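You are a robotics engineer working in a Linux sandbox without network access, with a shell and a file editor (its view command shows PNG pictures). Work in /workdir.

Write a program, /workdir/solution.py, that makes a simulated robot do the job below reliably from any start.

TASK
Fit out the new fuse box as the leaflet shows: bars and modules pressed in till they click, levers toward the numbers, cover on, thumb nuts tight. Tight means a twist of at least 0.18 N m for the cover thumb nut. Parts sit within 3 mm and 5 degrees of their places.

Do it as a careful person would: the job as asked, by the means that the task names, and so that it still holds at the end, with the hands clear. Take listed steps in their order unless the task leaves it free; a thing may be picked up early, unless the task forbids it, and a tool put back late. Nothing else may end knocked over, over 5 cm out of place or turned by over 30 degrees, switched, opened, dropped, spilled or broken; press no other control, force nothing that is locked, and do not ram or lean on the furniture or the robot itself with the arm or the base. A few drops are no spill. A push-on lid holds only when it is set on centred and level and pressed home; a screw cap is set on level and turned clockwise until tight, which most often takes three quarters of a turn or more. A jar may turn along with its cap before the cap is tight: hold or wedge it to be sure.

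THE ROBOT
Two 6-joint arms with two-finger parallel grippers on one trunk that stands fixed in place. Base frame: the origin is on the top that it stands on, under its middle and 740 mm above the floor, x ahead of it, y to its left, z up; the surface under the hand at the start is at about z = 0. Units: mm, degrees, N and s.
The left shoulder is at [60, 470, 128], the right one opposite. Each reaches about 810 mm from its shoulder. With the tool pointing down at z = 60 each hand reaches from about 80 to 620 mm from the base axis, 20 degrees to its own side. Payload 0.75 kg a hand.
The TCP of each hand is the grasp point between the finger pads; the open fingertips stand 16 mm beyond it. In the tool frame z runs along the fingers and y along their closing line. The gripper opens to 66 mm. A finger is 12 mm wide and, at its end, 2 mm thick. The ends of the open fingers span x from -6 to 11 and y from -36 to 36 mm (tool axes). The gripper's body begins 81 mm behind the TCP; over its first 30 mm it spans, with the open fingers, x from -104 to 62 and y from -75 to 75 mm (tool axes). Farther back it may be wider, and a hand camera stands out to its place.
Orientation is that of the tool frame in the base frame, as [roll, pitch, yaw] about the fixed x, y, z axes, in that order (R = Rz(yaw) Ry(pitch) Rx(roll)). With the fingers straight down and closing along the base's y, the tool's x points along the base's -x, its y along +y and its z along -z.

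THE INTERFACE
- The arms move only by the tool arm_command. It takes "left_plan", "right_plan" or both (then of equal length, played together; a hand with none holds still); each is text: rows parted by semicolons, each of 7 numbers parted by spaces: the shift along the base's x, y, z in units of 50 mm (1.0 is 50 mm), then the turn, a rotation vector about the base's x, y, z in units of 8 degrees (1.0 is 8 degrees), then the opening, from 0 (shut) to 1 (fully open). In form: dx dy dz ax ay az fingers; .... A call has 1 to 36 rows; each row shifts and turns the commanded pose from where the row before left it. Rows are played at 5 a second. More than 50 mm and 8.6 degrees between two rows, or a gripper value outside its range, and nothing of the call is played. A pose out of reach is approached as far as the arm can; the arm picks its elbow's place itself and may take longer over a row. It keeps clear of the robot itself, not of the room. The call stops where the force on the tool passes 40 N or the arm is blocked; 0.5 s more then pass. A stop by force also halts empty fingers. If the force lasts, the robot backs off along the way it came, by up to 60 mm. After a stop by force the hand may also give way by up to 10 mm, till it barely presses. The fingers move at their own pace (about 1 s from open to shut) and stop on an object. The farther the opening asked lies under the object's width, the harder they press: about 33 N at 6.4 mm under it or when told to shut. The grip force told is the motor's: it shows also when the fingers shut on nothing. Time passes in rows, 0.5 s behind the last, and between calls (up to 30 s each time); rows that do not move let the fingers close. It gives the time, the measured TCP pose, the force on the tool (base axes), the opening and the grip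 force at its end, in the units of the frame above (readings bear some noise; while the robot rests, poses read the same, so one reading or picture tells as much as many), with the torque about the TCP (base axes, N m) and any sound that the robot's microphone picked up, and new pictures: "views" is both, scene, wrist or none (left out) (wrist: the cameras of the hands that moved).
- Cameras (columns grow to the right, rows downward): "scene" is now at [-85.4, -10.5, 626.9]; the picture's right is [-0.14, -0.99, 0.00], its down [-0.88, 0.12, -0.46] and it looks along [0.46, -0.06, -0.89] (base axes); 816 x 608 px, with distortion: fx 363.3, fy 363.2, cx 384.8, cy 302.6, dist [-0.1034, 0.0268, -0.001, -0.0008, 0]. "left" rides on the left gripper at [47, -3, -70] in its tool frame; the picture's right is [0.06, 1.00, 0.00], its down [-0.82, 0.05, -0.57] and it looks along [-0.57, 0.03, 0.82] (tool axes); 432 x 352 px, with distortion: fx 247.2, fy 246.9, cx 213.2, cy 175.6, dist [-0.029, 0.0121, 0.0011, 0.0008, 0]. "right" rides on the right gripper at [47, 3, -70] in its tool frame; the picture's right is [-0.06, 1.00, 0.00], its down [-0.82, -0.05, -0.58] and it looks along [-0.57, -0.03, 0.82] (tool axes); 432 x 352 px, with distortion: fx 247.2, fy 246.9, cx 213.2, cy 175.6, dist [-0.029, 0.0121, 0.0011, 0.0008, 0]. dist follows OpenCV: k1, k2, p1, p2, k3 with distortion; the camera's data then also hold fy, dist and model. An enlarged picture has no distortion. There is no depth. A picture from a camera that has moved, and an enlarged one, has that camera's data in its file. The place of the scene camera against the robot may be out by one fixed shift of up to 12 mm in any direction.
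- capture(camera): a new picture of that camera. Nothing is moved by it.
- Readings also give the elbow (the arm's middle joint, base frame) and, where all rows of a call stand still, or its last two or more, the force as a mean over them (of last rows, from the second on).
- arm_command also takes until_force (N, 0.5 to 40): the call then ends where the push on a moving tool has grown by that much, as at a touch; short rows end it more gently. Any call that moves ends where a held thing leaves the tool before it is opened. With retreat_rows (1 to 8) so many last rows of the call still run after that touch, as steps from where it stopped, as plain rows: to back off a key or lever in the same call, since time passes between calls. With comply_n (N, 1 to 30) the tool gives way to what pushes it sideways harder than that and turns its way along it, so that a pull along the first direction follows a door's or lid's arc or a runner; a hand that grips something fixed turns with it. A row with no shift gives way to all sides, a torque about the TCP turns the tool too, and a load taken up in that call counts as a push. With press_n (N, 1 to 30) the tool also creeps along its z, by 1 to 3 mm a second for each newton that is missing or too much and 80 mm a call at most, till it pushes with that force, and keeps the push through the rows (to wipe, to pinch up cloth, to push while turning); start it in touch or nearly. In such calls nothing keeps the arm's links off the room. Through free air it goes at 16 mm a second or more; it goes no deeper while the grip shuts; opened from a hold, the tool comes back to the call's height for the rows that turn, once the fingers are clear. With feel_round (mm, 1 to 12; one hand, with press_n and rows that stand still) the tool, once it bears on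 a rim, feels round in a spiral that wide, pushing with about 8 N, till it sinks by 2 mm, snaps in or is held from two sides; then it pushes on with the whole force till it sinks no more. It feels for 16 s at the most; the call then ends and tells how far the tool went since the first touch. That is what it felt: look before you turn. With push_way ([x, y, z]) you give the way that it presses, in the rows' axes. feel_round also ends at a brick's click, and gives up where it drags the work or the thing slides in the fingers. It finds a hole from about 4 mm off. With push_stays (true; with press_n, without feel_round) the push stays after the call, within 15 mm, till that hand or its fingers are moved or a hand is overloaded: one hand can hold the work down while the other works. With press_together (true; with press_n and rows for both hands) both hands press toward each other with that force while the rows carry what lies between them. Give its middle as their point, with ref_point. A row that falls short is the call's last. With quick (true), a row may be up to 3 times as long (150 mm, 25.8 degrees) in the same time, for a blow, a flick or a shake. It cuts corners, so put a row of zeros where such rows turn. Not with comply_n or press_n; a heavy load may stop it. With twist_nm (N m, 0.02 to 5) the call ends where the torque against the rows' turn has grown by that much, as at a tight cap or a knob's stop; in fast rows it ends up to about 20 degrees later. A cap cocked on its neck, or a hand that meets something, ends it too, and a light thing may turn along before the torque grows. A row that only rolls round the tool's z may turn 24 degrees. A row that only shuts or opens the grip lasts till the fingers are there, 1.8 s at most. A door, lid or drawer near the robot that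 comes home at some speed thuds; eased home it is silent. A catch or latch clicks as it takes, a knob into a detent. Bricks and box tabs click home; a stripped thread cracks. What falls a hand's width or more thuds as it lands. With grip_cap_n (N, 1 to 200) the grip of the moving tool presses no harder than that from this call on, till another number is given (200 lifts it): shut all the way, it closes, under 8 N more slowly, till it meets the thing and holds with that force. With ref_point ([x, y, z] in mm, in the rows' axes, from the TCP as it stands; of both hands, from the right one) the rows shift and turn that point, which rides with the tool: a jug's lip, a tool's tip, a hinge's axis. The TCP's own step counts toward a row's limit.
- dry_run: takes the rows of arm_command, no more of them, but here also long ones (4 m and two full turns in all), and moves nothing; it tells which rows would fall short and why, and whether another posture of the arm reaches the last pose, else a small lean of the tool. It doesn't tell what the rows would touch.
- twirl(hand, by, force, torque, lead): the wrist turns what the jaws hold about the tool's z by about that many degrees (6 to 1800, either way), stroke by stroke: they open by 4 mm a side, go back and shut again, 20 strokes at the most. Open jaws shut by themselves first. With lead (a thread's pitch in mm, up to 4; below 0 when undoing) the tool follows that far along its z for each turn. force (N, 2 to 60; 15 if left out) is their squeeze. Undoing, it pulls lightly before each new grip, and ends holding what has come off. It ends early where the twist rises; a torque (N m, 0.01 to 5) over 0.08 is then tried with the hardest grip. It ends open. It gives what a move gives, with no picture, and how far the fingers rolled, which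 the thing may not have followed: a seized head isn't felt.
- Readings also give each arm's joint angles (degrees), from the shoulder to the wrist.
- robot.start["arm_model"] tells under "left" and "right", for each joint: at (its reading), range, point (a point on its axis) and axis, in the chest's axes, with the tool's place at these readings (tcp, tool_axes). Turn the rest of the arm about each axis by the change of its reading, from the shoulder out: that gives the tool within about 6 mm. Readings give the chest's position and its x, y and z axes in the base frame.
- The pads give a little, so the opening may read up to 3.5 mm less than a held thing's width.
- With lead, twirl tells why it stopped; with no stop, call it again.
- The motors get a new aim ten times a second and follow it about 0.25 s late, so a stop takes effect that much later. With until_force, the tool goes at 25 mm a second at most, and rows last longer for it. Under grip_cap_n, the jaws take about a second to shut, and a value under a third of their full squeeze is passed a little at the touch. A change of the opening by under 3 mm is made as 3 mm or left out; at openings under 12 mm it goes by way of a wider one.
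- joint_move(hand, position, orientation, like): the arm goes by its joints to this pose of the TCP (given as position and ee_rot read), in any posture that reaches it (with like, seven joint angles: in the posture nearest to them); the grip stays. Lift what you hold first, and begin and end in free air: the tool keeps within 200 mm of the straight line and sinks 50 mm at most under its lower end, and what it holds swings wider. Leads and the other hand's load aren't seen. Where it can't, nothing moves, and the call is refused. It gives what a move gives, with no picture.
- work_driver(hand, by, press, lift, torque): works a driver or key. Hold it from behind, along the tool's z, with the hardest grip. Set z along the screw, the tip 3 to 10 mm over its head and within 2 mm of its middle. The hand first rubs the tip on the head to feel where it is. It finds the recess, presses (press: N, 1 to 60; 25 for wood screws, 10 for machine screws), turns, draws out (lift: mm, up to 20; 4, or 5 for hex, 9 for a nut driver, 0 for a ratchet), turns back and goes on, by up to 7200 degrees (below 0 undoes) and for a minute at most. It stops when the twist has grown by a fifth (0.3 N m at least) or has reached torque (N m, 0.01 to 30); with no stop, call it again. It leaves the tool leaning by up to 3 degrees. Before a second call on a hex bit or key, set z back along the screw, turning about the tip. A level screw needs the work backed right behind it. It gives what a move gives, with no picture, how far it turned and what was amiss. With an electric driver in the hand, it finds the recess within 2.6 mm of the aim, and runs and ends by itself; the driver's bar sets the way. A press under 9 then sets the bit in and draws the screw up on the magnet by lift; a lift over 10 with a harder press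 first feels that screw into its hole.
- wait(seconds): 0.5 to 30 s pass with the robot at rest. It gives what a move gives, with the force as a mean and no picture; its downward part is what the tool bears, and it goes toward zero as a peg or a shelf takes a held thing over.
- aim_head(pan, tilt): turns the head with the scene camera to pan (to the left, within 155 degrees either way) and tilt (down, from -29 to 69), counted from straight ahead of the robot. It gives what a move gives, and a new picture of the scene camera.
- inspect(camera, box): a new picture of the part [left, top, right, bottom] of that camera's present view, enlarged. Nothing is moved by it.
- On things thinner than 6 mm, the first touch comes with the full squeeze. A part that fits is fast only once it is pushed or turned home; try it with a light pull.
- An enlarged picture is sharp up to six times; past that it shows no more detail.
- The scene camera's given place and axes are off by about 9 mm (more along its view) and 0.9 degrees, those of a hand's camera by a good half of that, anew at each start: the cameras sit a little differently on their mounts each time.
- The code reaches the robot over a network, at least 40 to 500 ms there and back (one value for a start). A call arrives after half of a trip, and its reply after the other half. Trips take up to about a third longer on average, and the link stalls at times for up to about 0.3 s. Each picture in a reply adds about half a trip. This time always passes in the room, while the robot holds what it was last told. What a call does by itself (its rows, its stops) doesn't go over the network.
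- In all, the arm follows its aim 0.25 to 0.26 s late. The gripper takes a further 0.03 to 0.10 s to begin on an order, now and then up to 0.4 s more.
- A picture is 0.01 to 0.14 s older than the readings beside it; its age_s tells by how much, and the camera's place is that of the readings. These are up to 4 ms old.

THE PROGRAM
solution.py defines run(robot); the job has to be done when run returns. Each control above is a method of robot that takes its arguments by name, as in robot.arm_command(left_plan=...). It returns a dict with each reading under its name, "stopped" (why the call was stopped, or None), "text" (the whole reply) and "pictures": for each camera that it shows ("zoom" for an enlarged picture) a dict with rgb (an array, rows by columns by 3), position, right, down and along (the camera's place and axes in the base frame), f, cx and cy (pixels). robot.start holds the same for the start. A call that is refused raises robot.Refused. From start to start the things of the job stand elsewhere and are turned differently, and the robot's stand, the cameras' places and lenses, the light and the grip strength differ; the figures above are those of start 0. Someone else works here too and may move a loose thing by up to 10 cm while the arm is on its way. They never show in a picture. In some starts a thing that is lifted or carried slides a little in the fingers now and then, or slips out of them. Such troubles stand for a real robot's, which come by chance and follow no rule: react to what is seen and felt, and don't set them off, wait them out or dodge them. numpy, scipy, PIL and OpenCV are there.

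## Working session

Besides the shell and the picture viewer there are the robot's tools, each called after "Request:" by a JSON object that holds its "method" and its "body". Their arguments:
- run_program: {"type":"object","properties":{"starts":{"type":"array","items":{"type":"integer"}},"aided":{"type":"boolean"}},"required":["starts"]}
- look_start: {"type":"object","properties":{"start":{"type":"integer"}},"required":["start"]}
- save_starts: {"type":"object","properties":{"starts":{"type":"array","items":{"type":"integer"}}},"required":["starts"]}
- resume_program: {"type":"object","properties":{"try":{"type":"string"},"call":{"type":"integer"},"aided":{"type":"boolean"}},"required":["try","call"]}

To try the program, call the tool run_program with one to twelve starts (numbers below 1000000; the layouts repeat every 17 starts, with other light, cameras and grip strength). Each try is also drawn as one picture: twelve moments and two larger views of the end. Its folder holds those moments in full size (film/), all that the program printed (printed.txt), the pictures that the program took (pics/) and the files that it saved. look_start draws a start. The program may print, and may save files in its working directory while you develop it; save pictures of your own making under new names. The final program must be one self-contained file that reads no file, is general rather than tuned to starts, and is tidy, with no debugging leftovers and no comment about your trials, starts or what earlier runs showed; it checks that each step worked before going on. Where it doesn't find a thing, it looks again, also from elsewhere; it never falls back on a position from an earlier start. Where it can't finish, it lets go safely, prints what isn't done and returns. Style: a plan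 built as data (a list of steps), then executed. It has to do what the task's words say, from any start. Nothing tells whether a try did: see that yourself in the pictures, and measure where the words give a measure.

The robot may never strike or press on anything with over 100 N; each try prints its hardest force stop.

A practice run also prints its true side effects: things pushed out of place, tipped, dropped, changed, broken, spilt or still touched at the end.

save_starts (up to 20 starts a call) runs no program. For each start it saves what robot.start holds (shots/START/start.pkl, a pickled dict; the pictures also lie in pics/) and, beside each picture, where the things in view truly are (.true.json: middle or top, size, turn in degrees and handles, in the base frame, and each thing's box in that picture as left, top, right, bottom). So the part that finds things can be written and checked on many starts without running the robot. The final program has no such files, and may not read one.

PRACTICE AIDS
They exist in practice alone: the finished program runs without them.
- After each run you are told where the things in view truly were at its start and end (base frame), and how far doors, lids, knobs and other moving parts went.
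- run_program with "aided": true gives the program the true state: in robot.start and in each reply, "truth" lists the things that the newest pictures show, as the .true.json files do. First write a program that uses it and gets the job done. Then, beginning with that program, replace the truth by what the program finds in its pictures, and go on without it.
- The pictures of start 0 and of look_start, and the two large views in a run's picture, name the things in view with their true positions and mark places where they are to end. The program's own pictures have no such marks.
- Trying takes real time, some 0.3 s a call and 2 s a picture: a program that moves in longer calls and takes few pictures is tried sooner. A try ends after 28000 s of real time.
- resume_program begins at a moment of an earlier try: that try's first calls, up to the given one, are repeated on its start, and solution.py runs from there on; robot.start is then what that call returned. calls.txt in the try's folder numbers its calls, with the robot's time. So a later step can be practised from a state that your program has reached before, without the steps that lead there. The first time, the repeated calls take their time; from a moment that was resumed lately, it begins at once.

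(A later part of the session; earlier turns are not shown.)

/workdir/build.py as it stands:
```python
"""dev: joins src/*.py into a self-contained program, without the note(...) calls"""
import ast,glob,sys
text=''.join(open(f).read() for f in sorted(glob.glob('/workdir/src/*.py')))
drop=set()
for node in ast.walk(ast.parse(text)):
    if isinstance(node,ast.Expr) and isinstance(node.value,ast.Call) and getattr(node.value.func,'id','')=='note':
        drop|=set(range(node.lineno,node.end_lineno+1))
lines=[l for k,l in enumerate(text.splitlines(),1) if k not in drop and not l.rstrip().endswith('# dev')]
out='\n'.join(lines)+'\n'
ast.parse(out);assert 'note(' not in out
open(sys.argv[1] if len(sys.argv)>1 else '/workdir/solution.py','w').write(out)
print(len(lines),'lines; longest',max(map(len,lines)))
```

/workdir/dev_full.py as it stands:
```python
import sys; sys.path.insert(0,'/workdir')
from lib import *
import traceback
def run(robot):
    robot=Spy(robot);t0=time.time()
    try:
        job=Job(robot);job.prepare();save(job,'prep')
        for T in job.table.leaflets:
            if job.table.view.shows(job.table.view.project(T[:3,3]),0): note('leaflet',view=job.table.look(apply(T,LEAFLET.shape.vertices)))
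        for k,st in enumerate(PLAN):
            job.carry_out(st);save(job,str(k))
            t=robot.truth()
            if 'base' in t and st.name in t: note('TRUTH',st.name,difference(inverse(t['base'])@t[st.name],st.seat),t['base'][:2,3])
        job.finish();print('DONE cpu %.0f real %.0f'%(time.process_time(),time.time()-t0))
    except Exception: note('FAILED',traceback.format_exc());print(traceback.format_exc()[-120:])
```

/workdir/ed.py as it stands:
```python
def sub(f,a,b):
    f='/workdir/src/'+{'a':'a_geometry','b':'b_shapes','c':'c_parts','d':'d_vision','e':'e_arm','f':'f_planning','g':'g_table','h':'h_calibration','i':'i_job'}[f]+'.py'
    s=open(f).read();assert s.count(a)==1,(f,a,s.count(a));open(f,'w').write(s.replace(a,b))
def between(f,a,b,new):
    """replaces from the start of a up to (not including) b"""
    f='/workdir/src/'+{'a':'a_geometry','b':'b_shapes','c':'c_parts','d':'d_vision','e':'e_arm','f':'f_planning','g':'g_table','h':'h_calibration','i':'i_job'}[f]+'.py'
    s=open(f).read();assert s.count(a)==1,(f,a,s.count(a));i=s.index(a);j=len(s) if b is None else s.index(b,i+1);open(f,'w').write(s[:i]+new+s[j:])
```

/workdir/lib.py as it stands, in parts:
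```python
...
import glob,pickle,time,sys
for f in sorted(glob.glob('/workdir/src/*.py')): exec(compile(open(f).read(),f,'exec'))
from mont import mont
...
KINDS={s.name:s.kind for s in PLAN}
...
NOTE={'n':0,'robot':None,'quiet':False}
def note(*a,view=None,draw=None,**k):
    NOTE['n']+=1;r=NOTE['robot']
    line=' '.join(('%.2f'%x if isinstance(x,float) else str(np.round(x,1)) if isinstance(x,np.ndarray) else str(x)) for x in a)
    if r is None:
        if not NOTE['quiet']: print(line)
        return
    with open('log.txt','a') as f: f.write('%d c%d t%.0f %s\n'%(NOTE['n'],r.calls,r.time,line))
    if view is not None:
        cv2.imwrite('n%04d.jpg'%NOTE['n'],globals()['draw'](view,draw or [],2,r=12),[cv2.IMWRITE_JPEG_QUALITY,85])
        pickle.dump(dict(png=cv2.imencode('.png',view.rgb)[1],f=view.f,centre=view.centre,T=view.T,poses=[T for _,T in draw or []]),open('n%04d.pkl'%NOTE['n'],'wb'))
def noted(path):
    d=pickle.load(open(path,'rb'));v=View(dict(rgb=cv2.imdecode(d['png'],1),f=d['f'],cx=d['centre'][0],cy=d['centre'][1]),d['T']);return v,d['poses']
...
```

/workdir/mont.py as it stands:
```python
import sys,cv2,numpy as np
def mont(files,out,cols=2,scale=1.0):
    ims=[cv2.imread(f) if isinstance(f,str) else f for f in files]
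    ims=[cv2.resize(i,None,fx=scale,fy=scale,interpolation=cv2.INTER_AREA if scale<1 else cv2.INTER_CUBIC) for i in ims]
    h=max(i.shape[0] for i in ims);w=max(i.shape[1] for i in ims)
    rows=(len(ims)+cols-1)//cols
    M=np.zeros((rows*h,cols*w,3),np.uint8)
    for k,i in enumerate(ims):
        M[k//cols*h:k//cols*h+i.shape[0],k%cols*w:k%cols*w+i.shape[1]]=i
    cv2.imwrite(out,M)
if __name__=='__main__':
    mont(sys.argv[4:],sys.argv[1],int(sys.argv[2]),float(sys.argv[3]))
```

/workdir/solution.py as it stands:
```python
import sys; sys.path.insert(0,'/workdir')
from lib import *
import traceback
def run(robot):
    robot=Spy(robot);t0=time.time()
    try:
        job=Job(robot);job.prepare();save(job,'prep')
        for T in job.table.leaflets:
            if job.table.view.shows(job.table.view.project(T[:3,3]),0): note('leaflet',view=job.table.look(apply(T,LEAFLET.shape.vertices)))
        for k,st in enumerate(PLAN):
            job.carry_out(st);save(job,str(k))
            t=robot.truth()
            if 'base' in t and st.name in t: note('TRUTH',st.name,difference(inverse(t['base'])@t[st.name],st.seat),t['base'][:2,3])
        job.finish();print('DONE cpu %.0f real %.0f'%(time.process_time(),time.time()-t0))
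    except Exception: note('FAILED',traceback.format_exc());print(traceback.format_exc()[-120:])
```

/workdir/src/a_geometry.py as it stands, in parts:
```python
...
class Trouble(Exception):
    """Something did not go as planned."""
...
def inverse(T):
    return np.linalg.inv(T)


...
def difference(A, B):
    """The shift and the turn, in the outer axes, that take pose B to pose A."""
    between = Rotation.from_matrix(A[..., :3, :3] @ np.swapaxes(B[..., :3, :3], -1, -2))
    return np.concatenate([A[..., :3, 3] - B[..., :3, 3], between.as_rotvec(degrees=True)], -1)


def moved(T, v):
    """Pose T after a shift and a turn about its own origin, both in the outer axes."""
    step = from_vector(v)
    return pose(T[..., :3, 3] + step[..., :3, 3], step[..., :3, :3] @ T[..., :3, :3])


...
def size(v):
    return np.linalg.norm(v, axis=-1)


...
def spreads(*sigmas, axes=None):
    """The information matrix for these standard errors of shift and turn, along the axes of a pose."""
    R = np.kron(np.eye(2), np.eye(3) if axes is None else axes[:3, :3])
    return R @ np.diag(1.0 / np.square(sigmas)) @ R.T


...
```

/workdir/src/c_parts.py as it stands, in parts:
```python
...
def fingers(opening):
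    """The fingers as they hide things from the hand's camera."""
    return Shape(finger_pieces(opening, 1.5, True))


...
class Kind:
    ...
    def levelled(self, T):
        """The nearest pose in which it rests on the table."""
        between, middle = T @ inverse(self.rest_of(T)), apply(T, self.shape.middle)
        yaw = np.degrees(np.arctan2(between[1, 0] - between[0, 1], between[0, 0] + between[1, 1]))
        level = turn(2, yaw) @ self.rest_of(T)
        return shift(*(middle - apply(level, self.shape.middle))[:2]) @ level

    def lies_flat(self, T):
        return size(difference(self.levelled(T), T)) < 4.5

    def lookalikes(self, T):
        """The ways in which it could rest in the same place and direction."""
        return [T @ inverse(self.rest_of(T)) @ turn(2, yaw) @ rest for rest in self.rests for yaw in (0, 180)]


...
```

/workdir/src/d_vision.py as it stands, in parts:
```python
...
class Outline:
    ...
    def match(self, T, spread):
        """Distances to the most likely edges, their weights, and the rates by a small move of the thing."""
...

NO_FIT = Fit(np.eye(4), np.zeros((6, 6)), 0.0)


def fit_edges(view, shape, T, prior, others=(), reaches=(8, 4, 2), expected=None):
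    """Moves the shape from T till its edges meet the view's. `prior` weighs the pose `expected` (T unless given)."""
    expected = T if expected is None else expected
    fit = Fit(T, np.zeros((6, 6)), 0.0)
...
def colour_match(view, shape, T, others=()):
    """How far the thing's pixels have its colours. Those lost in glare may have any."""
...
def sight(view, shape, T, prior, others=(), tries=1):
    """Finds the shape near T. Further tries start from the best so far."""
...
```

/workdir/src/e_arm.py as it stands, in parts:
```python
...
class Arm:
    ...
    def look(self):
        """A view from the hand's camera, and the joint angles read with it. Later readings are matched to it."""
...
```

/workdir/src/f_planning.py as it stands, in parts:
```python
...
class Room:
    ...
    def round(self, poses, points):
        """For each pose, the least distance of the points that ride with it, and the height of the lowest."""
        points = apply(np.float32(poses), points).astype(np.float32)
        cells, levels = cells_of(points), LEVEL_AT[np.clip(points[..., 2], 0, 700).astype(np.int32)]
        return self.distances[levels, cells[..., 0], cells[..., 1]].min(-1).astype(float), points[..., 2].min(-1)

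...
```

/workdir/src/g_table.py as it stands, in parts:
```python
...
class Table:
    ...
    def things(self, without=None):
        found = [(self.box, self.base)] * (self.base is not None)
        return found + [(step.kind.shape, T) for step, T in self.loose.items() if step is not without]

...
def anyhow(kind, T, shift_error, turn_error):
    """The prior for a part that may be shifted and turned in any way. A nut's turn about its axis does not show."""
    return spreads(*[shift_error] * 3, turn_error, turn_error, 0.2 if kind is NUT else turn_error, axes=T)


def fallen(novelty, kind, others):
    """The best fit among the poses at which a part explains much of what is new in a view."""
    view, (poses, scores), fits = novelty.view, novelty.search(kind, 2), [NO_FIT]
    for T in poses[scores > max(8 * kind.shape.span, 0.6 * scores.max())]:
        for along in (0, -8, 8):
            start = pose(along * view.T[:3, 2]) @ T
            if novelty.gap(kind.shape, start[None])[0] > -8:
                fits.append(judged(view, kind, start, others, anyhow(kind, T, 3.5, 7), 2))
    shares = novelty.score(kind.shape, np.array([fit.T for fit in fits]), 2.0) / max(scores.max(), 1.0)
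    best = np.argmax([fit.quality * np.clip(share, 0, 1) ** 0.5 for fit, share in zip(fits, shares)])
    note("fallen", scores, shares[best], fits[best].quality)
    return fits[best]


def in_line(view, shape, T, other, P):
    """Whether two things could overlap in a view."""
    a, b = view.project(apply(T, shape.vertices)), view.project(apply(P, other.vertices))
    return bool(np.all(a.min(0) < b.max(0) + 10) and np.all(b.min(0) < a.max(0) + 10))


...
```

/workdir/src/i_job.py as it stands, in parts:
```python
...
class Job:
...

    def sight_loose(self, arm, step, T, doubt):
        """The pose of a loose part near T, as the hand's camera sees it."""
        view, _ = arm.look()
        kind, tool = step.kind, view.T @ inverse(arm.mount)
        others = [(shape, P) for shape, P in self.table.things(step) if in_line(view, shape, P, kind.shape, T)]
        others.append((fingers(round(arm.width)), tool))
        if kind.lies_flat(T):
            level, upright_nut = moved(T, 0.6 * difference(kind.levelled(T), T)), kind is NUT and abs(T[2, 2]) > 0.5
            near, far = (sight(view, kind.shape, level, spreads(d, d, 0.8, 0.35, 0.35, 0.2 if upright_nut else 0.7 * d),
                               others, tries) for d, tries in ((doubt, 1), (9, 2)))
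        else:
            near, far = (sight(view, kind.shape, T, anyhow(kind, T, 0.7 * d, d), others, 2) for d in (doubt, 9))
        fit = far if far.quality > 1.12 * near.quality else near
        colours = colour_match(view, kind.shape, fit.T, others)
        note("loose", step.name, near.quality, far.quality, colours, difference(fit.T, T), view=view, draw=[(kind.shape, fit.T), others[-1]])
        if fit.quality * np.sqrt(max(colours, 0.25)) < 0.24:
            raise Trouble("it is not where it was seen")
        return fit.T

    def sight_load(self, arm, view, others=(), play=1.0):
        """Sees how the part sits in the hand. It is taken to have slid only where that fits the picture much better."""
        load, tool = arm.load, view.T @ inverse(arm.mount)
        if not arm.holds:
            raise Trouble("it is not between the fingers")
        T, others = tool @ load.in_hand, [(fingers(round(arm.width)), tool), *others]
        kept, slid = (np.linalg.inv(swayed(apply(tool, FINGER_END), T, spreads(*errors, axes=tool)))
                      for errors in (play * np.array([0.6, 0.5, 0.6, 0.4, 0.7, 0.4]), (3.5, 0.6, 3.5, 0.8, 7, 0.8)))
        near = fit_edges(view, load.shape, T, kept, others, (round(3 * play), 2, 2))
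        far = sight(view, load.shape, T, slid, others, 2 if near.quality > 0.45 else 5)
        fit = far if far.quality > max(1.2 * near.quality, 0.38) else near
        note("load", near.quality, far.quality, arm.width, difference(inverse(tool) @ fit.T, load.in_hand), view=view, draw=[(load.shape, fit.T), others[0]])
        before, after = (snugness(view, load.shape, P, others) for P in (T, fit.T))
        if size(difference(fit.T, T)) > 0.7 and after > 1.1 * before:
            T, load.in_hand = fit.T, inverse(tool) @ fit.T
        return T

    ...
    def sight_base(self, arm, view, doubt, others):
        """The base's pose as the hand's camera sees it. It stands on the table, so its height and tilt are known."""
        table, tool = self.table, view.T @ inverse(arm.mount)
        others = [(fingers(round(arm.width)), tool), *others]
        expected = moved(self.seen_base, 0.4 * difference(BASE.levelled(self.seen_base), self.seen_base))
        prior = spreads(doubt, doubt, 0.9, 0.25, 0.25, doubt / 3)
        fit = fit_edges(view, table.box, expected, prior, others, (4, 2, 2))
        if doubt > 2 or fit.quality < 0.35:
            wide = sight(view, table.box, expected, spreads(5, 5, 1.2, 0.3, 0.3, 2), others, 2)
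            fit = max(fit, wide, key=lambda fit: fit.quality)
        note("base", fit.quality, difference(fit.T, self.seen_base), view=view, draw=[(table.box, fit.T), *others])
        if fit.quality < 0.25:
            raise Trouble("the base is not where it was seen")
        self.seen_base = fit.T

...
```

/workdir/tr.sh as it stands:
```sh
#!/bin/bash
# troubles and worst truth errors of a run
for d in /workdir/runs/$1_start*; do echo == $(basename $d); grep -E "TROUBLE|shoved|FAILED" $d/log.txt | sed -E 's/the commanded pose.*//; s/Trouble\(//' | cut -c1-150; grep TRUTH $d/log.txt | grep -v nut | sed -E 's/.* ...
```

View /workdir/view/a.png

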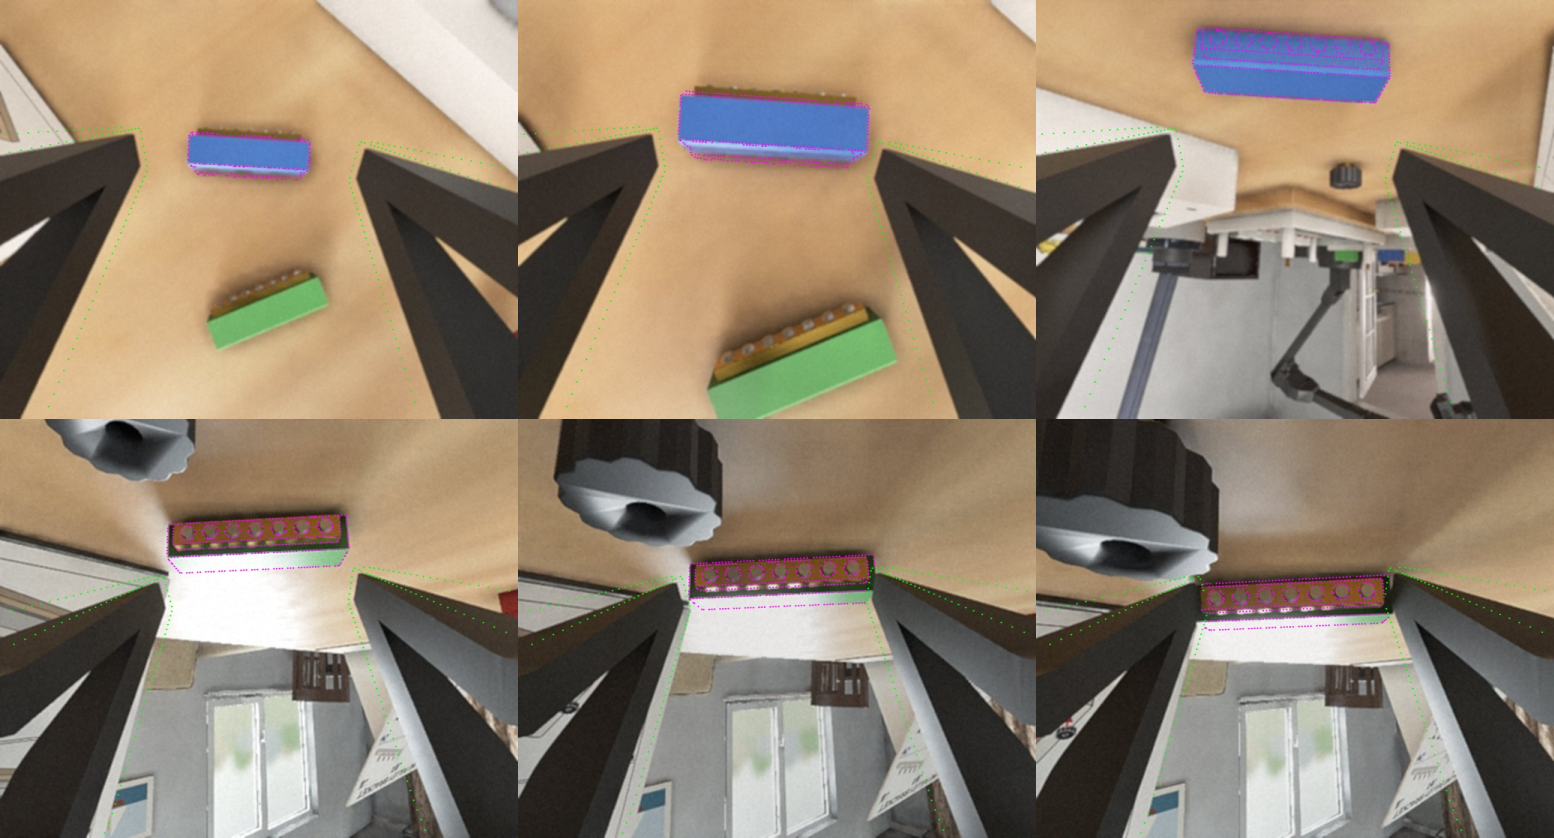

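```bash
cd /workdir; python - <<'EOF'
import sys;sys.path.insert(0,'/workdir')
from ed import *
between('i','    def sight_loose(self','    def sight_load(self','''    def sight_loose(self, arm, step, T, doubt):
        """The pose of a loose part near T, as the hand's camera sees it. At first sight it may lie the other way."""
        view, _ = arm.look()
        kind, first = step.kind, doubt > 3
        others = [(shape, P) for shape, P in self.table.things(step) if in_line(view, shape, P, kind.shape, T)]
        others.append((fingers(round(arm.width)), view.T @ inverse(arm.mount)))
        fit = seen_close(view, kind, T, others, doubt)
        if first and fit.quality < 0.5 and kind.lies_flat(T):
            rival = max((seen_close(view, kind, P, others, doubt) for P in kind.lookalikes(fit.T)), key=by_quality)
            note("rival", fit.quality, rival.quality, difference(rival.T, fit.T))
            fit = rival if rival.quality > max(1.25 * fit.quality, 0.4) else fit
        note("loose", step.name, fit.quality, difference(fit.T, T), view=view, draw=[(kind.shape, fit.T), others[-1]])
        if fit.quality < (0.24 if first else 0.2):
            raise Trouble("it is not where it was seen")
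        return fit.T

''')
sub('g','''def fallen(novelty''','''def seen_close(view, kind, T, others, doubt):
    """Fits a loose part in a hand camera's view. It is farther than `doubt` from T only if that fits much better."""
    if kind.lies_flat(T):
        level, round_one = moved(T, 0.6 * difference(kind.levelled(T), T)), kind is NUT and abs(T[2, 2]) > 0.5
        near, far = (sight(view, kind.shape, level, spreads(d, d, 0.8, 0.35, 0.35, 0.2 if round_one else 0.7 * d),
                           others, tries) for d, tries in ((doubt, 1), (9, 2)))
    else:
        near, far = (sight(view, kind.shape, T, anyhow(kind, T, 0.7 * d, d), others, 2) for d in (doubt, 9))
    fit = far if far.quality > 1.12 * near.quality else near
    return replace(fit, quality=fit.quality * np.sqrt(max(colour_match(view, kind.shape, fit.T, others), 0.25)))


def fallen(novelty''')
sub('d','''NO_FIT = Fit(np.eye(4), np.zeros((6, 6)), 0.0)
''','''NO_FIT = Fit(np.eye(4), np.zeros((6, 6)), 0.0)


def by_quality(fit):
    return fit.quality
''')
import glob
for f in glob.glob('/workdir/src/*.py'):
    s=open(f).read();open(f,'w').write(s.replace('key=lambda fit: fit.quality','key=by_quality'))
EOF
cat > r1.py <<'EOF'
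# first sightings: would a look-alike pose win?
from lib import *
import re
NOTE['quiet']=True
for log in sorted(glob.glob('runs/03[3-9]_start*/log.txt')+glob.glob('runs/040*/log.txt'))[int(sys.argv[1])::2]:
    L=open(log).read().splitlines()
    for a,b in zip(L,L[1:]):
        m=re.match(r'(\d+) c\d+ t\d+ loose ([a-z ]+) (0\.\d\d) (0\.\d\d) (0\.\d\d)',b)
        if not m or ' leg ' not in a: continue
        q=max(float(m[3]),float(m[4]))*max(float(m[5]),.25)**.5
        if q>0.52: continue
        path=log.replace('log.txt','n%04d.pkl'%int(m[1]))
        if not os.path.exists(path): continue
        view,(T,tool)=noted(path);kind=KINDS[m[2]]
        if not kind.lies_flat(T): continue
        others=[(fingers(66 if 'bar' not in m[2] else 50),tool)][:0]
        fit=seen_close(view,kind,T,others,5);rivals=[seen_close(view,kind,P,others,5) for P in kind.lookalikes(fit.T)]
        far=[r for r in rivals if size(difference(r.T,fit.T)[3:])>30]
        r=max(far,key=by_quality)
        print(log[5:17],m[1],m[2],'logged %.2f own %.2f rival %.2f'%(q,fit.quality,r.quality),'FLIP' if r.quality>max(1.25*fit.quality,.4) else '',flush=True)
EOF
(timeout 560 python r1.py 0 > /tmp/r10.txt &  timeout 560 python r1.py 1 > /tmp/r11.txt; wait); cat /tmp/r10.txt /tmp/r11.txt | wc -l;  cat /tmp/r10.txt /tmp/r11.txt | awk '{for(i=1;i<=NF;i++){if($i=="own")o=$(i+1);if($i=="rival")r=$(i+1)}; if(r>1.05*o) print}'
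```

```text
57
040_start139 58 neutral bar logged 0.41 own 0.40 rival 0.49 
040_start139 72 neutral bar logged 0.30 own 0.30 rival 0.59 FLIP
040_start139 100 neutral bar logged 0.15 own 0.15 rival 0.68 FLIP
040_start139 126 neutral bar logged 0.30 own 0.31 rival 0.62 FLIP
```

```bash
cd /workdir; sed -i 's/max(1.25 \* fit.quality, 0.4)/max(1.15 * fit.quality, 0.4)/' src/i_job.py; python build.py; python lint.py 120; cp dev_full.py solution.py
```

```text
2288 lines; longest 120
unused def run 2277
unused def click_in 2137
unused def lay_on 2150
unused def screw_on 2163
```

Request:
{"method": "run_program", "body": {"starts": [142,143,144,145,146], "aided": true}}

```text
start 142: the program ran to its end; ended at 1446 s after 1018 calls; force stops 0; side effects: none; picture: runs/041_start142/film.png
truly, at the start (base frame, mm): fuse box base middle [231.0, -258.0, 42.0], turned 94.0 degrees; fuse box cover middle [180.0, 66.0, 31.0], turned -179.0 degrees; neutral terminal bar middle [367.0, -31.0, 7.0], turned -8.0 degrees; earth terminal bar middle [375.0, 88.0, 7.0], turned 144.0 degrees; main switch middle [401.0, -629.0, 18.0], turned -1.0 degrees; earth leakage switch middle [386.0, -514.0, 18.0], turned -167.0 degrees; circuit breaker middle [267.0, -520.0, 37.0], turned -89.0 degrees; circuit breaker middle [239.0, -437.0, 37.0], turned -92.0 degrees; circuit breaker middle [154.0, -647.0, 37.0], turned -79.0 degrees; circuit breaker middle [281.0, -476.0, 37.0], turned -90.0 degrees; circuit breaker middle [208.0, -553.0, 37.0], turned -90.0 degrees; blank module middle [257.0, -634.0, 9.0], turned 70.0 degrees; cover thumb nut middle [135.0, -67.0, 9.0], turned 24.0 degrees; cover thumb nut middle [392.0, -410.0, 9.0], turned -122.0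 degrees; wing nut middle [380.0, 400.0, 11.0], turned -78.0 degrees; wing nut middle [440.0, 370.0, 11.0], turned -70.0 degrees
truly, at the end (base frame, mm): fuse box base middle [231.0, -258.0, 42.0], turned 94.0 degrees; fuse box cover middle [230.0, -259.0, 62.0], turned 94.0 degrees; main switch middle [236.0, -330.0, 61.0], turned 94.0 degrees; earth leakage switch middle [234.0, -294.0, 61.0], turned 94.0 degrees; circuit breaker middle [231.0, -268.0, 61.0], turned 94.0 degrees; circuit breaker middle [230.0, -250.0, 62.0], turned 94.0 degrees; circuit breaker middle [229.0, -232.0, 61.0], turned 94.0 degrees; circuit breaker middle [227.0, -214.0, 61.0], turned 94.0 degrees; circuit breaker middle [226.0, -195.0, 61.0], turned 94.0 degrees; blank module middle [225.0, -177.0, 58.0], turned 94.0 degrees; cover thumb nut middle [283.0, -156.0, 83.0], turned 126.0 degrees; cover thumb nut middle [298.0, -351.0, 83.0], turned 132.0 degrees; pulley bracket leaflet middle [589.0, 600.0, 133.0], turned -90.0 degrees; keeper bar middle [350.0, 600.0, 18.0], turned -90.0 degrees; wooden bar rest middle [350.0, 600.0, 7.0], turned -90.0 degrees; wing nut middle [380.0, 400.0, 11.0], turned -78.0 degrees
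DONE cpu 168 real 2371

start 143: the program ran to its end; ended at 1433 s after 943 calls; force stops 0; side effects: none; picture: runs/041_start143/film.png
truly, at the start (base frame, mm): fuse box base middle [246.0, -38.0, 42.0], turned -90.0 degrees; fuse box cover middle [221.0, 256.0, 31.0], turned -87.0 degrees; neutral terminal bar middle [488.0, 399.0, 7.0], turned 120.0 degrees; earth terminal bar middle [420.0, 346.0, 12.0], turned -66.0 degrees; main switch middle [379.0, -253.0, 18.0], turned 38.0 degrees; earth leakage switch middle [483.0, -460.0, 18.0], turned -68.0 degrees; circuit breaker middle [261.0, -332.0, 37.0], turned -99.0 degrees; circuit breaker middle [237.0, -221.0, 37.0], turned -62.0 degrees; circuit breaker middle [230.0, -433.0, 37.0], turned -100.0 degrees; circuit breaker middle [257.0, -288.0, 37.0], turned -89.0 degrees; circuit breaker middle [142.0, -320.0, 37.0], turned -66.0 degrees; blank module middle [403.0, -14.0, 9.0], turned -7.0 degrees; cover thumb nut middle [382.0, 112.0, 9.0], turned 120.0 degrees; cover thumb nut middle [367.0, 206.0, 9.0], turned -164.0 degrees; fuse box leaflet middle [589.0, -5.0, 133.0], turned -90.0 degrees; line cleat middle [370.0, 425.0, 13.0], turned -84.0 degrees
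truly, at the end (base frame, mm): fuse box base middle [246.0, -38.0, 42.0], turned -90.0 degrees; fuse box cover middle [246.0, -38.0, 62.0], turned -90.0 degrees; earth terminal bar middle [307.0, -84.0, 48.0], turned -90.0 degrees; main switch middle [246.0, 34.0, 61.0], turned -90.0 degrees; earth leakage switch middle [246.0, -2.0, 61.0], turned -90.0 degrees; circuit breaker middle [246.0, -29.0, 61.0], turned -90.0 degrees; circuit breaker middle [246.0, -48.0, 61.0], turned -90.0 degrees; circuit breaker middle [246.0, -66.0, 61.0], turned -90.0 degrees; circuit breaker middle [246.0, -84.0, 61.0], turned -90.0 degrees; circuit breaker middle [246.0, -102.0, 61.0], turned -90.0 degrees; blank module middle [246.0, -119.0, 58.0], turned -90.0 degrees; cover thumb nut middle [186.0, -136.0, 83.0], turned -165.0 degrees; cover thumb nut middle [186.0, 60.0, 83.0], turned 56.0 degrees; wing nut middle [380.0, 525.0, 11.0], turned -98.0 degrees; wing nut middle [440.0, 570.0, 11.0], turned -70.0 degrees; gearbox leaflet middle [509.0, -775.0, 133.0], turned -90.0 degrees
DONE cpu 156 real 2234

start 144: the program ran to its end; ended at 1695 s after 981 calls; force stops 0; side effects: none; picture: runs/041_start144/film.png
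truly, at the start (base frame, mm): fuse box base middle [239.0, 56.0, 42.0], turned -89.0 degrees; fuse box cover middle [271.0, 342.0, 31.0], turned -91.0 degrees; neutral terminal bar middle [407.0, 288.0, 7.0], turned -113.0 degrees; earth terminal bar middle [425.0, 411.0, 7.0], turned 10.0 degrees; main switch middle [356.0, -336.0, 18.0], turned -166.0 degrees; earth leakage switch middle [436.0, -43.0, 18.0], turned 14.0 degrees; circuit breaker middle [272.0, -224.0, 37.0], turned -99.0 degrees; circuit breaker middle [329.0, -137.0, 37.0], turned -84.0 degrees; circuit breaker middle [154.0, -248.0, 37.0], turned -98.0 degrees; circuit breaker middle [331.0, -178.0, 37.0], turned -89.0 degrees; circuit breaker middle [155.0, -174.0, 37.0], turned -59.0 degrees; blank module middle [441.0, -146.0, 9.0], turned 66.0 degrees; cover thumb nut middle [447.0, -279.0, 9.0], turned -17.0 degrees; cover thumb nut middle [382.0, 114.0, 9.0], turned 21.0 degrees; fuse box leaflet middle [589.0, 95.0, 133.0], turned -90.0 degrees; stripped gear middle [220.0, -460.0, 10.0], turned -90.0 degrees
truly, at the end (base frame, mm): fuse box base middle [239.0, 55.0, 42.0], turned -89.0 degrees; fuse box cover middle [239.0, 55.0, 62.0], turned -89.0 degrees; neutral terminal bar middle [300.0, 102.0, 48.0], turned 91.0 degrees; earth terminal bar middle [301.0, 10.0, 48.0], turned -89.0 degrees; main switch middle [238.0, 127.0, 61.0], turned -89.0 degrees; earth leakage switch middle [238.0, 91.0, 61.0], turned -89.0 degrees; circuit breaker middle [239.0, 65.0, 62.0], turned -89.0 degrees; circuit breaker middle [239.0, 46.0, 61.0], turned -89.0 degrees; circuit breaker middle [239.0, 28.0, 61.0], turned -89.0 degrees; circuit breaker middle [240.0, 10.0, 61.0], turned -89.0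 degrees; circuit breaker middle [240.0, -8.0, 61.0], turned -89.0 degrees; blank module middle [240.0, -26.0, 57.0], turned -89.0 degrees; cover thumb nut middle [181.0, -44.0, 83.0], turned -57.0 degrees; cover thumb nut middle [177.0, 152.0, 83.0], turned 39.0 degrees; gearbox leaflet middle [509.0, -675.0, 133.0], turned -90.0 degrees; gearbox thumb nut middle [270.0, -652.0, 53.0], turned -90.0 degrees
DONE cpu 154 real 2555

start 145: the program ran to its end; ended at 1846 s after 1051 calls; force stops 0; side effects: none; picture: runs/041_start145/film.png
truly, at the start (base frame, mm): fuse box base middle [255.0, -28.0, 42.0], turned 99.0 degrees; fuse box cover middle [242.0, 267.0, 31.0], turned 156.0 degrees; neutral terminal bar middle [430.0, 71.0, 7.0], turned 89.0 degrees; earth terminal bar middle [512.0, 259.0, 7.0], turned 37.0 degrees; main switch middle [507.0, -379.0, 18.0], turned 78.0 degrees; earth leakage switch middle [391.0, -419.0, 18.0], turned -154.0 degrees; circuit breaker middle [162.0, -251.0, 37.0], turned -101.0 degrees; circuit breaker middle [322.0, -217.0, 37.0], turned -98.0 degrees; circuit breaker middle [340.0, -332.0, 37.0], turned -89.0 degrees; circuit breaker middle [353.0, -273.0, 37.0], turned -110.0 degrees; circuit breaker middle [235.0, -321.0, 37.0], turned -90.0 degrees; blank module middle [235.0, -456.0, 9.0], turned 105.0 degrees; cover thumb nut middle [434.0, -283.0, 9.0], turned -170.0 degrees; cover thumb nut middle [427.0, -37.0, 9.0], turned 34.0 degrees; fuse box leaflet middle [589.0, -5.0, 133.0], turned -90.0 degrees; stripped gear middle [220.0, -560.0, 10.0], turned -90.0 degrees
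truly, at the end (base frame, mm): fuse box base middle [255.0, -28.0, 42.0], turned 99.0 degrees; fuse box cover middle [255.0, -27.0, 62.0], turned 99.0 degrees; neutral terminal bar middle [202.0, -83.0, 48.0], turned -81.0 degrees; earth terminal bar middle [187.0, 8.0, 48.0], turned 99.0 degrees; main switch middle [267.0, -99.0, 61.0], turned 99.0 degrees; earth leakage switch middle [261.0, -63.0, 61.0], turned 99.0 degrees; circuit breaker middle [257.0, -37.0, 61.0], turned 99.0 degrees; circuit breaker middle [254.0, -19.0, 61.0], turned 99.0 degrees; circuit breaker middle [251.0, -1.0, 61.0], turned 99.0 degrees; circuit breaker middle [248.0, 16.0, 61.0], turned 99.0 degrees; circuit breaker middle [246.0, 34.0, 62.0], turned 99.0 degrees; blank module middle [242.0, 53.0, 57.0], turned 99.0 degrees; cover thumb nut middle [299.0, 79.0, 83.0], turned 78.0 degrees; cover thumb nut middle [330.0, -115.0, 83.0], turned -104.0 degrees; wing nut middle [380.0, 525.0, 11.0], turned -98.0 degrees; wing nut middle [440.0, 570.0, 11.0], turned -70.0 degrees
DONE cpu 174 real 2660

start 146: the program ran to its end; ended at 1743 s after 1065 calls; force stops 0; side effects: none; picture: runs/041_start146/film.png
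truly, at the start (base frame, mm): fuse box base middle [218.0, -38.0, 42.0], turned 1.0 degrees; fuse box cover middle [178.0, 239.0, 31.0], turned -81.0 degrees; neutral terminal bar middle [599.0, 286.0, 7.0], turned 84.0 degrees; earth terminal bar middle [364.0, 284.0, 7.0], turned -148.0 degrees; main switch middle [415.0, -265.0, 18.0], turned -66.0 degrees; earth leakage switch middle [552.0, -373.0, 18.0], turned 159.0 degrees; circuit breaker middle [226.0, -318.0, 37.0], turned -91.0 degrees; circuit breaker middle [207.0, -197.0, 37.0], turned -96.0 degrees; circuit breaker middle [252.0, -443.0, 37.0], turned -107.0 degrees; circuit breaker middle [260.0, -256.0, 37.0], turned -124.0 degrees; circuit breaker middle [263.0, -385.0, 37.0], turned -70.0 degrees; blank module middle [441.0, -498.0, 9.0], turned -170.0 degrees; cover thumb nut middle [451.0, 130.0, 9.0], turned 0.0 degrees; cover thumb nut middle [330.0, -215.0, 9.0], turned 113.0 degrees; fuse box leaflet middle [590.0, -18.0, 133.0], turned -91.0 degrees; line cleat middle [370.0, 425.0, 13.0], turned -84.0 degrees
truly, at the end (base frame, mm): fuse box base middle [218.0, -38.0, 42.0], turned 1.0 degrees; fuse box cover middle [218.0, -38.0, 62.0], turned 1.0 degrees; neutral terminal bar middle [171.0, 23.0, 48.0], turned 0.0 degrees; earth terminal bar middle [263.0, 24.0, 48.0], turned -179.0 degrees; main switch middle [146.0, -39.0, 61.0], turned 0.0 degrees; earth leakage switch middle [182.0, -38.0, 61.0], turned 0.0 degrees; circuit breaker middle [208.0, -38.0, 61.0], turned 0.0 degrees; circuit breaker middle [227.0, -38.0, 61.0], turned 1.0 degrees; circuit breaker middle [244.0, -38.0, 61.0], turned 0.0 degrees; circuit breaker middle [262.0, -38.0, 61.0], turned 0.0 degrees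; circuit breaker middle [281.0, -37.0, 61.0], turned 0.0 degrees; blank module middle [299.0, -37.0, 57.0], turned 0.0 degrees; cover thumb nut middle [121.0, -99.0, 83.0], turned -178.0 degrees; cover thumb nut middle [317.0, -97.0, 83.0], turned -8.0 degrees; gearbox leaflet middle [509.0, -775.0, 133.0], turned -90.0 degrees; line cleat middle [370.0, 425.0, 13.0], turned -84.0 degrees
DONE cpu 204 real 2622
```

```bash
cd /workdir; cp -r src old/src_041; python build.py old/solution_041.py; ./tr.sh 041; grep -h rival runs/041*/log.txt | cut -c1-120
```

```text
2288 lines; longest 120
== 041_start142
293 c404 t498 TROUBLE yellow breaker 'it has slid in the fingers')
473 c593 t704 TROUBLE purple breaker 'it has slid in the fingers')
worst 1.1 0.7 1.7 11
== 041_start143
worst 1. 0.6 0.8 11
== 041_start144
worst 1. 0.8 1.7 11
== 041_start145
59 c126 t209 TROUBLE neutral bar 'it is not where it was seen')
worst 1.2 1.4 1.7 11
== 041_start146
134 c227 t326 TROUBLE earth bar 'it is not where it was seen')
154 c256 t363 TROUBLE earth bar 'it is not where it was seen')
174 c284 t396 TROUBLE earth bar 'it is not where it was seen')
worst 1 1.1 0.8 11
102 c183 t235 rival 0.48 0.50 [-0.1 -0.1 -0.2 -0.2  0.1  0. ]
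223 c329 t404 rival 0.48 0.48 [-0. -0.  0. -0. -0. -0.]
55 c116 t179 rival 0.47 0.48 [-0.  -0.  -0.1 -0.1  0.1 -0. ]
229 c318 t437 rival 0.46 0.45 [ 0.  0.  0.  0. -0.  0.]
55 c124 t205 rival 0.47 0.48 [-0.  -0.   0.1 -0.   0.1  0. ]
153 c264 t419 rival 0.47 0.48 [-0.1 -0.  -0.3 -0.1  0.1 -0.2]
271 c411 t635 rival 0.48 0.49 [ 0. -0.  0.  0. -0. -0.]
72 c159 t234 rival 0.46 0.48 [-0.  -0.1 -0.2 -0.1  0.1  0.1]
132 c227 t326 rival 0.06 0.06 [ 0.7  0.5 -0.3 -0.1 -0.1  0.7]
152 c256 t363 rival 0.03 0.11 [-10.9   8.2 -28.7  22.7  95.2 -68.5]
172 c284 t396 rival 0.03 0.11 [ -8.2   9.6 -28.7  21.7  95.6 -69.3]
579 c744 t1055 rival 0.25 0.25 [ 0.  0. -0.  0. -0.  0.]
```

```bash
cd /workdir; sed -n 128,215p runs/041_start146/log.txt | grep -v " find " | cut -c1-200; sed -n 575,590p runs/041_start146/log.txt | cut -c1-200; echo; sed -n 52,80p runs/041_start145/log.txt | grep -v " find " | cut -c1-200; python mont.py view/a.png 3 0.6 runs/041_start146/n0133.jpg runs/041_start146/n0153.jpg runs/041_start146/n0173.jpg runs/041_start146/n0580.jpg runs/041_start145/n0056.jpg runs/041_start145/n0058.jpg
```

```text
128 c222 t315 on seat neutral bar 0.62 0.74 [-1.3 -0.2 -0.7 -0.2  2.7 -0. ]
129 c223 t316 STATE 0 call 223
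130 c224 t316 TRUTH neutral bar [ 0.1  0.2  0.5  0.   0.  -0. ] [218. -38.]
131 c224 t316 leg earth bar left 27 30.18 False False [310.4 174.6   7. ] [0. 1. 0.]
132 c227 t326 rival 0.06 0.06 [ 0.7  0.5 -0.3 -0.1 -0.1  0.7]
133 c227 t326 loose earth bar 0.06 [ 4.1  4.8 -0.7 -0.2 -0.1 -0.8]
134 c227 t326 TROUBLE earth bar Trouble('it is not where it was seen')
136 c231 t334 follow True [0. 0. 0. 0. 0. 0.]
137 c232 t334 seat? earth bar 0.08 [-0.5 -0.1  1.   2.9 -0.3  0.1]
150 c253 t334 again -7.80 []
151 c253 t334 leg earth bar left 29 29.67 False False [323.6 292.9   7. ] [ 0. -1.  0.]
152 c256 t363 rival 0.03 0.11 [-10.9   8.2 -28.7  22.7  95.2 -68.5]
153 c256 t363 loose earth bar 0.03 [  4.3 -13.5   1.    0.1   0.   -0.9]
154 c256 t363 TROUBLE earth bar Trouble('it is not where it was seen')
156 c260 t371 follow True [0. 0. 0. 0. 0. 0.]
157 c261 t371 seat? earth bar 0.08 [-0.4 -0.2  0.8  2.8 -0.2  0.1]
170 c282 t371 again -7.80 []
171 c282 t371 leg earth bar left 29 37.37 False False [264.8 190.3   7. ] [ 0. -1.  0.]
172 c284 t396 rival 0.03 0.11 [ -8.2   9.6 -28.7  21.7  95.6 -69.3]
173 c284 t396 loose earth bar 0.03 [ -0.2 -18.6   0.5  -0.   -0.   -0. ]
174 c284 t396 TROUBLE earth bar Trouble('it is not where it was seen')
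176 c288 t404 follow True [0. 0. 0. 0. 0. 0.]
177 c289 t404 seat? earth bar 0.08 [-0.5 -0.1  0.7  2.9  0.3  0.1]
190 c312 t404 fallen [4552.8 4403.9 4376.9 4364.4 4282.3 4259.  4182.9 4156.8] 0.98 0.70
191 c313 t404 fallen [89.9 81.1 34.8 30.  27.2 26.7 23.6 22.5] 0.00 0.00
192 c313 t404 stray earth bar 0.70 2 [370.1 283.9   9.3] [0. 1. 0.]
193 c313 t404 again -7.80 []
194 c315 t432 again 42.00 []
195 c317 t435 again -42.00 []
196 c317 t435 leg earth bar left 37 18.63 False False [396.7 300.2   0. ] [0. 0. 1.]
197 c319 t444 loose earth bar 0.54 [ 1.3  2.2 -2.2 -0.8 -0.6  0.1]
198 c320 t447 at 28 [ 0.7 -0.4  0.9 -0.1  0.1  0.1] [0.3, -0.5, 1.6]
199 c321 t447 loose earth bar 0.54 [-0.2 -0.4 -0.1  0.4  0.1 -0.1]
200 c322 t449 at 10 [ 0.1 -0.2 -0.  -0.   0.   0.4] [0.8, 1.2, 1.3]
201 c323 t449 loose earth bar 0.52 [-0.1  0.1 -0.   0.1 -0.1 -0. ]
202 c324 t451 at 0 [0.  0.9 0.2 0.  0.2 0.3] [0.3, 0.4, -0.1]
203 c326 t453 loose earth bar 0.51 [ 1.4 -2.2  0.1  0.1  0.   0. ]
204 c326 t453 grip [ 0.4 -0.1  0.9  0.2 -0.2  0.1]
205 c328 t455 load 0.55 0.55 60.90 [ 0.   0.5  0.2  0.  -0.1  0.1]
206 c330 t457 load 0.73 0.73 60.90 [ 0.  -0.   0.1  0.1  0.3  0. ]
207 c332 t463 load 0.60 0.65 60.90 [-0.  -0.   0.2  0.3 -0.   0.1]
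208 c334 t468 down [ 1.3 -0.6 -0.1  0.3 -0.6 -0.4] [-2.9, 1.2, 9.1]
209 c339 t472 loose earth bar 0.35 [ 1.9  0.3 -0.6  0.  -0.1 -0.5]
210 c340 t474 leg earth bar left 0 1.57 True False [271.2  24.9  35.5] [0. 0. 1.]
211 c342 t478 loose earth bar 0.62 [ 0.9  1.8 -0.4  0.2 -0.1  0.3]
212 c343 t481 at 28 [ 1.2  0.4  0.2  0.1 -0.1  0.2] [-0.6, -0.4, 0.9]
213 c344 t481 loose earth bar 0.65 [-0.3 -0.7  0.3  0.1  0.3 -0.1]
214 c347 t486 at 10 [ 0.5 -0.1  0.7  0.1 -0.3  0.1] [1.4, -0.9, -0.9]
215 c348 t486 loose earth bar 0.59 [ 0.3 -0.1 -0.1  0.1  0.  -0.1]
575 c740 t1048 on seat blank module 0.56 1.00 [-0.7  0.2 -0.2 -0.2  1.4 -0.2]
576 c741 t1050 STATE 9 call 741
577 c742 t1050 TRUTH blank module [ 0.  -0.4  0.7  0.   0.  -1. ] [218. -38.]
578 c742 t1050 leg cover right 7 8.94 True False [225.7 -37.   30.2] [0. 0. 1.]
579 c744 t1055 rival 0.25 0.25 [ 0.  0. -0.  0. -0.  0.]
580 c744 t1055 loose cover 0.25 [ 0.5 -0.4 -0.7  0.3 -0.2 -0.3]
581 c746 t1058 at 28 [ 0.4 -0.5 -0.8 -0.4  0.   0.1] [-0.5, -5.1, -0.7]
582 c747 t1058 loose cover 0.26 [-0.2  0.   0.1  0.1 -0.   0.1]
583 c748 t1060 at 10 [ 1.   0.1  0.8  0.3 -0.   0. ] [0.1, -1.0, 1.6]
584 c749 t1060 loose cover 0.26 [ 0.   0.1  0.2 -0.   0.2 -0. ]
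585 c751 t1063 at 0 [ 0.7  0.4  0.2  0.1 -0.2 -0.1] [-0.1, 1.6, 1.0]
586 c752 t1063 loose cover 0.22 [ 0.2 -0.1 -0.3 -0.1  0.   0. ]
587 c752 t1063 grip [-0.2  1.   0.2 -0.3  0.2  0. ]
588 c754 t1065 load 0.48 0.48 17.40 [-0.6 -0.2 -1.1 -0.  -0.  -0.2]
589 c756 t1067 load 0.76 0.76 17.40 [ 0.  -0.1 -0.   0.1  0.  -0. ]
590 c758 t1072 load 0.56 0.56 17.40 [ 0.4 -0.1 -0.2  0.3 -0.1  0.2]

52 c121 t196 leaflet
53 c122 t196 leaflet
54 c122 t196 leg neutral bar left 2 31.44 False False [415.4  60.1   7. ] [0. 1. 0.]
55 c124 t205 rival 0.47 0.48 [-0.  -0.   0.1 -0.   0.1  0. ]
56 c124 t205 loose neutral bar 0.47 [ 1.9 -0.6  0.  -0.1  0.3 -0.3]
57 c125 t209 at 28 [ 0.9  0.3 -0.9 -0.2 -0.   0.3] [0.0, 0.5, 1.8]
58 c126 t209 loose neutral bar 0.00 [-25.   22.4   0.1   0.1  -0.2   4.3]
59 c126 t209 TROUBLE neutral bar Trouble('it is not where it was seen')
61 c130 t216 follow True [0. 0. 0. 0. 0. 0.]
62 c131 t216 seat? neutral bar 0.06 [ 1.5 -2.   5.2 -0.9  0.8 -0.4]
76 c154 t216 again -3.70 []
77 c154 t216 leg neutral bar right 3 31.05 False False [ 104.8 -148.3    7. ] [0. 1. 0.]
78 c156 t248 loose neutral bar 0.57 [3.3 0.5 0.4 0.1 0.2 0.3]
79 c159 t254 at 28 [ 1.3  0.3 -0.3  0.4 -0.3 -0.1] [3.7, 6.0, -0.6]
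80 c160 t254 loose neutral bar 0.55 [-1.  -0.5 -0.  -0.   0.2 -0.1]
```

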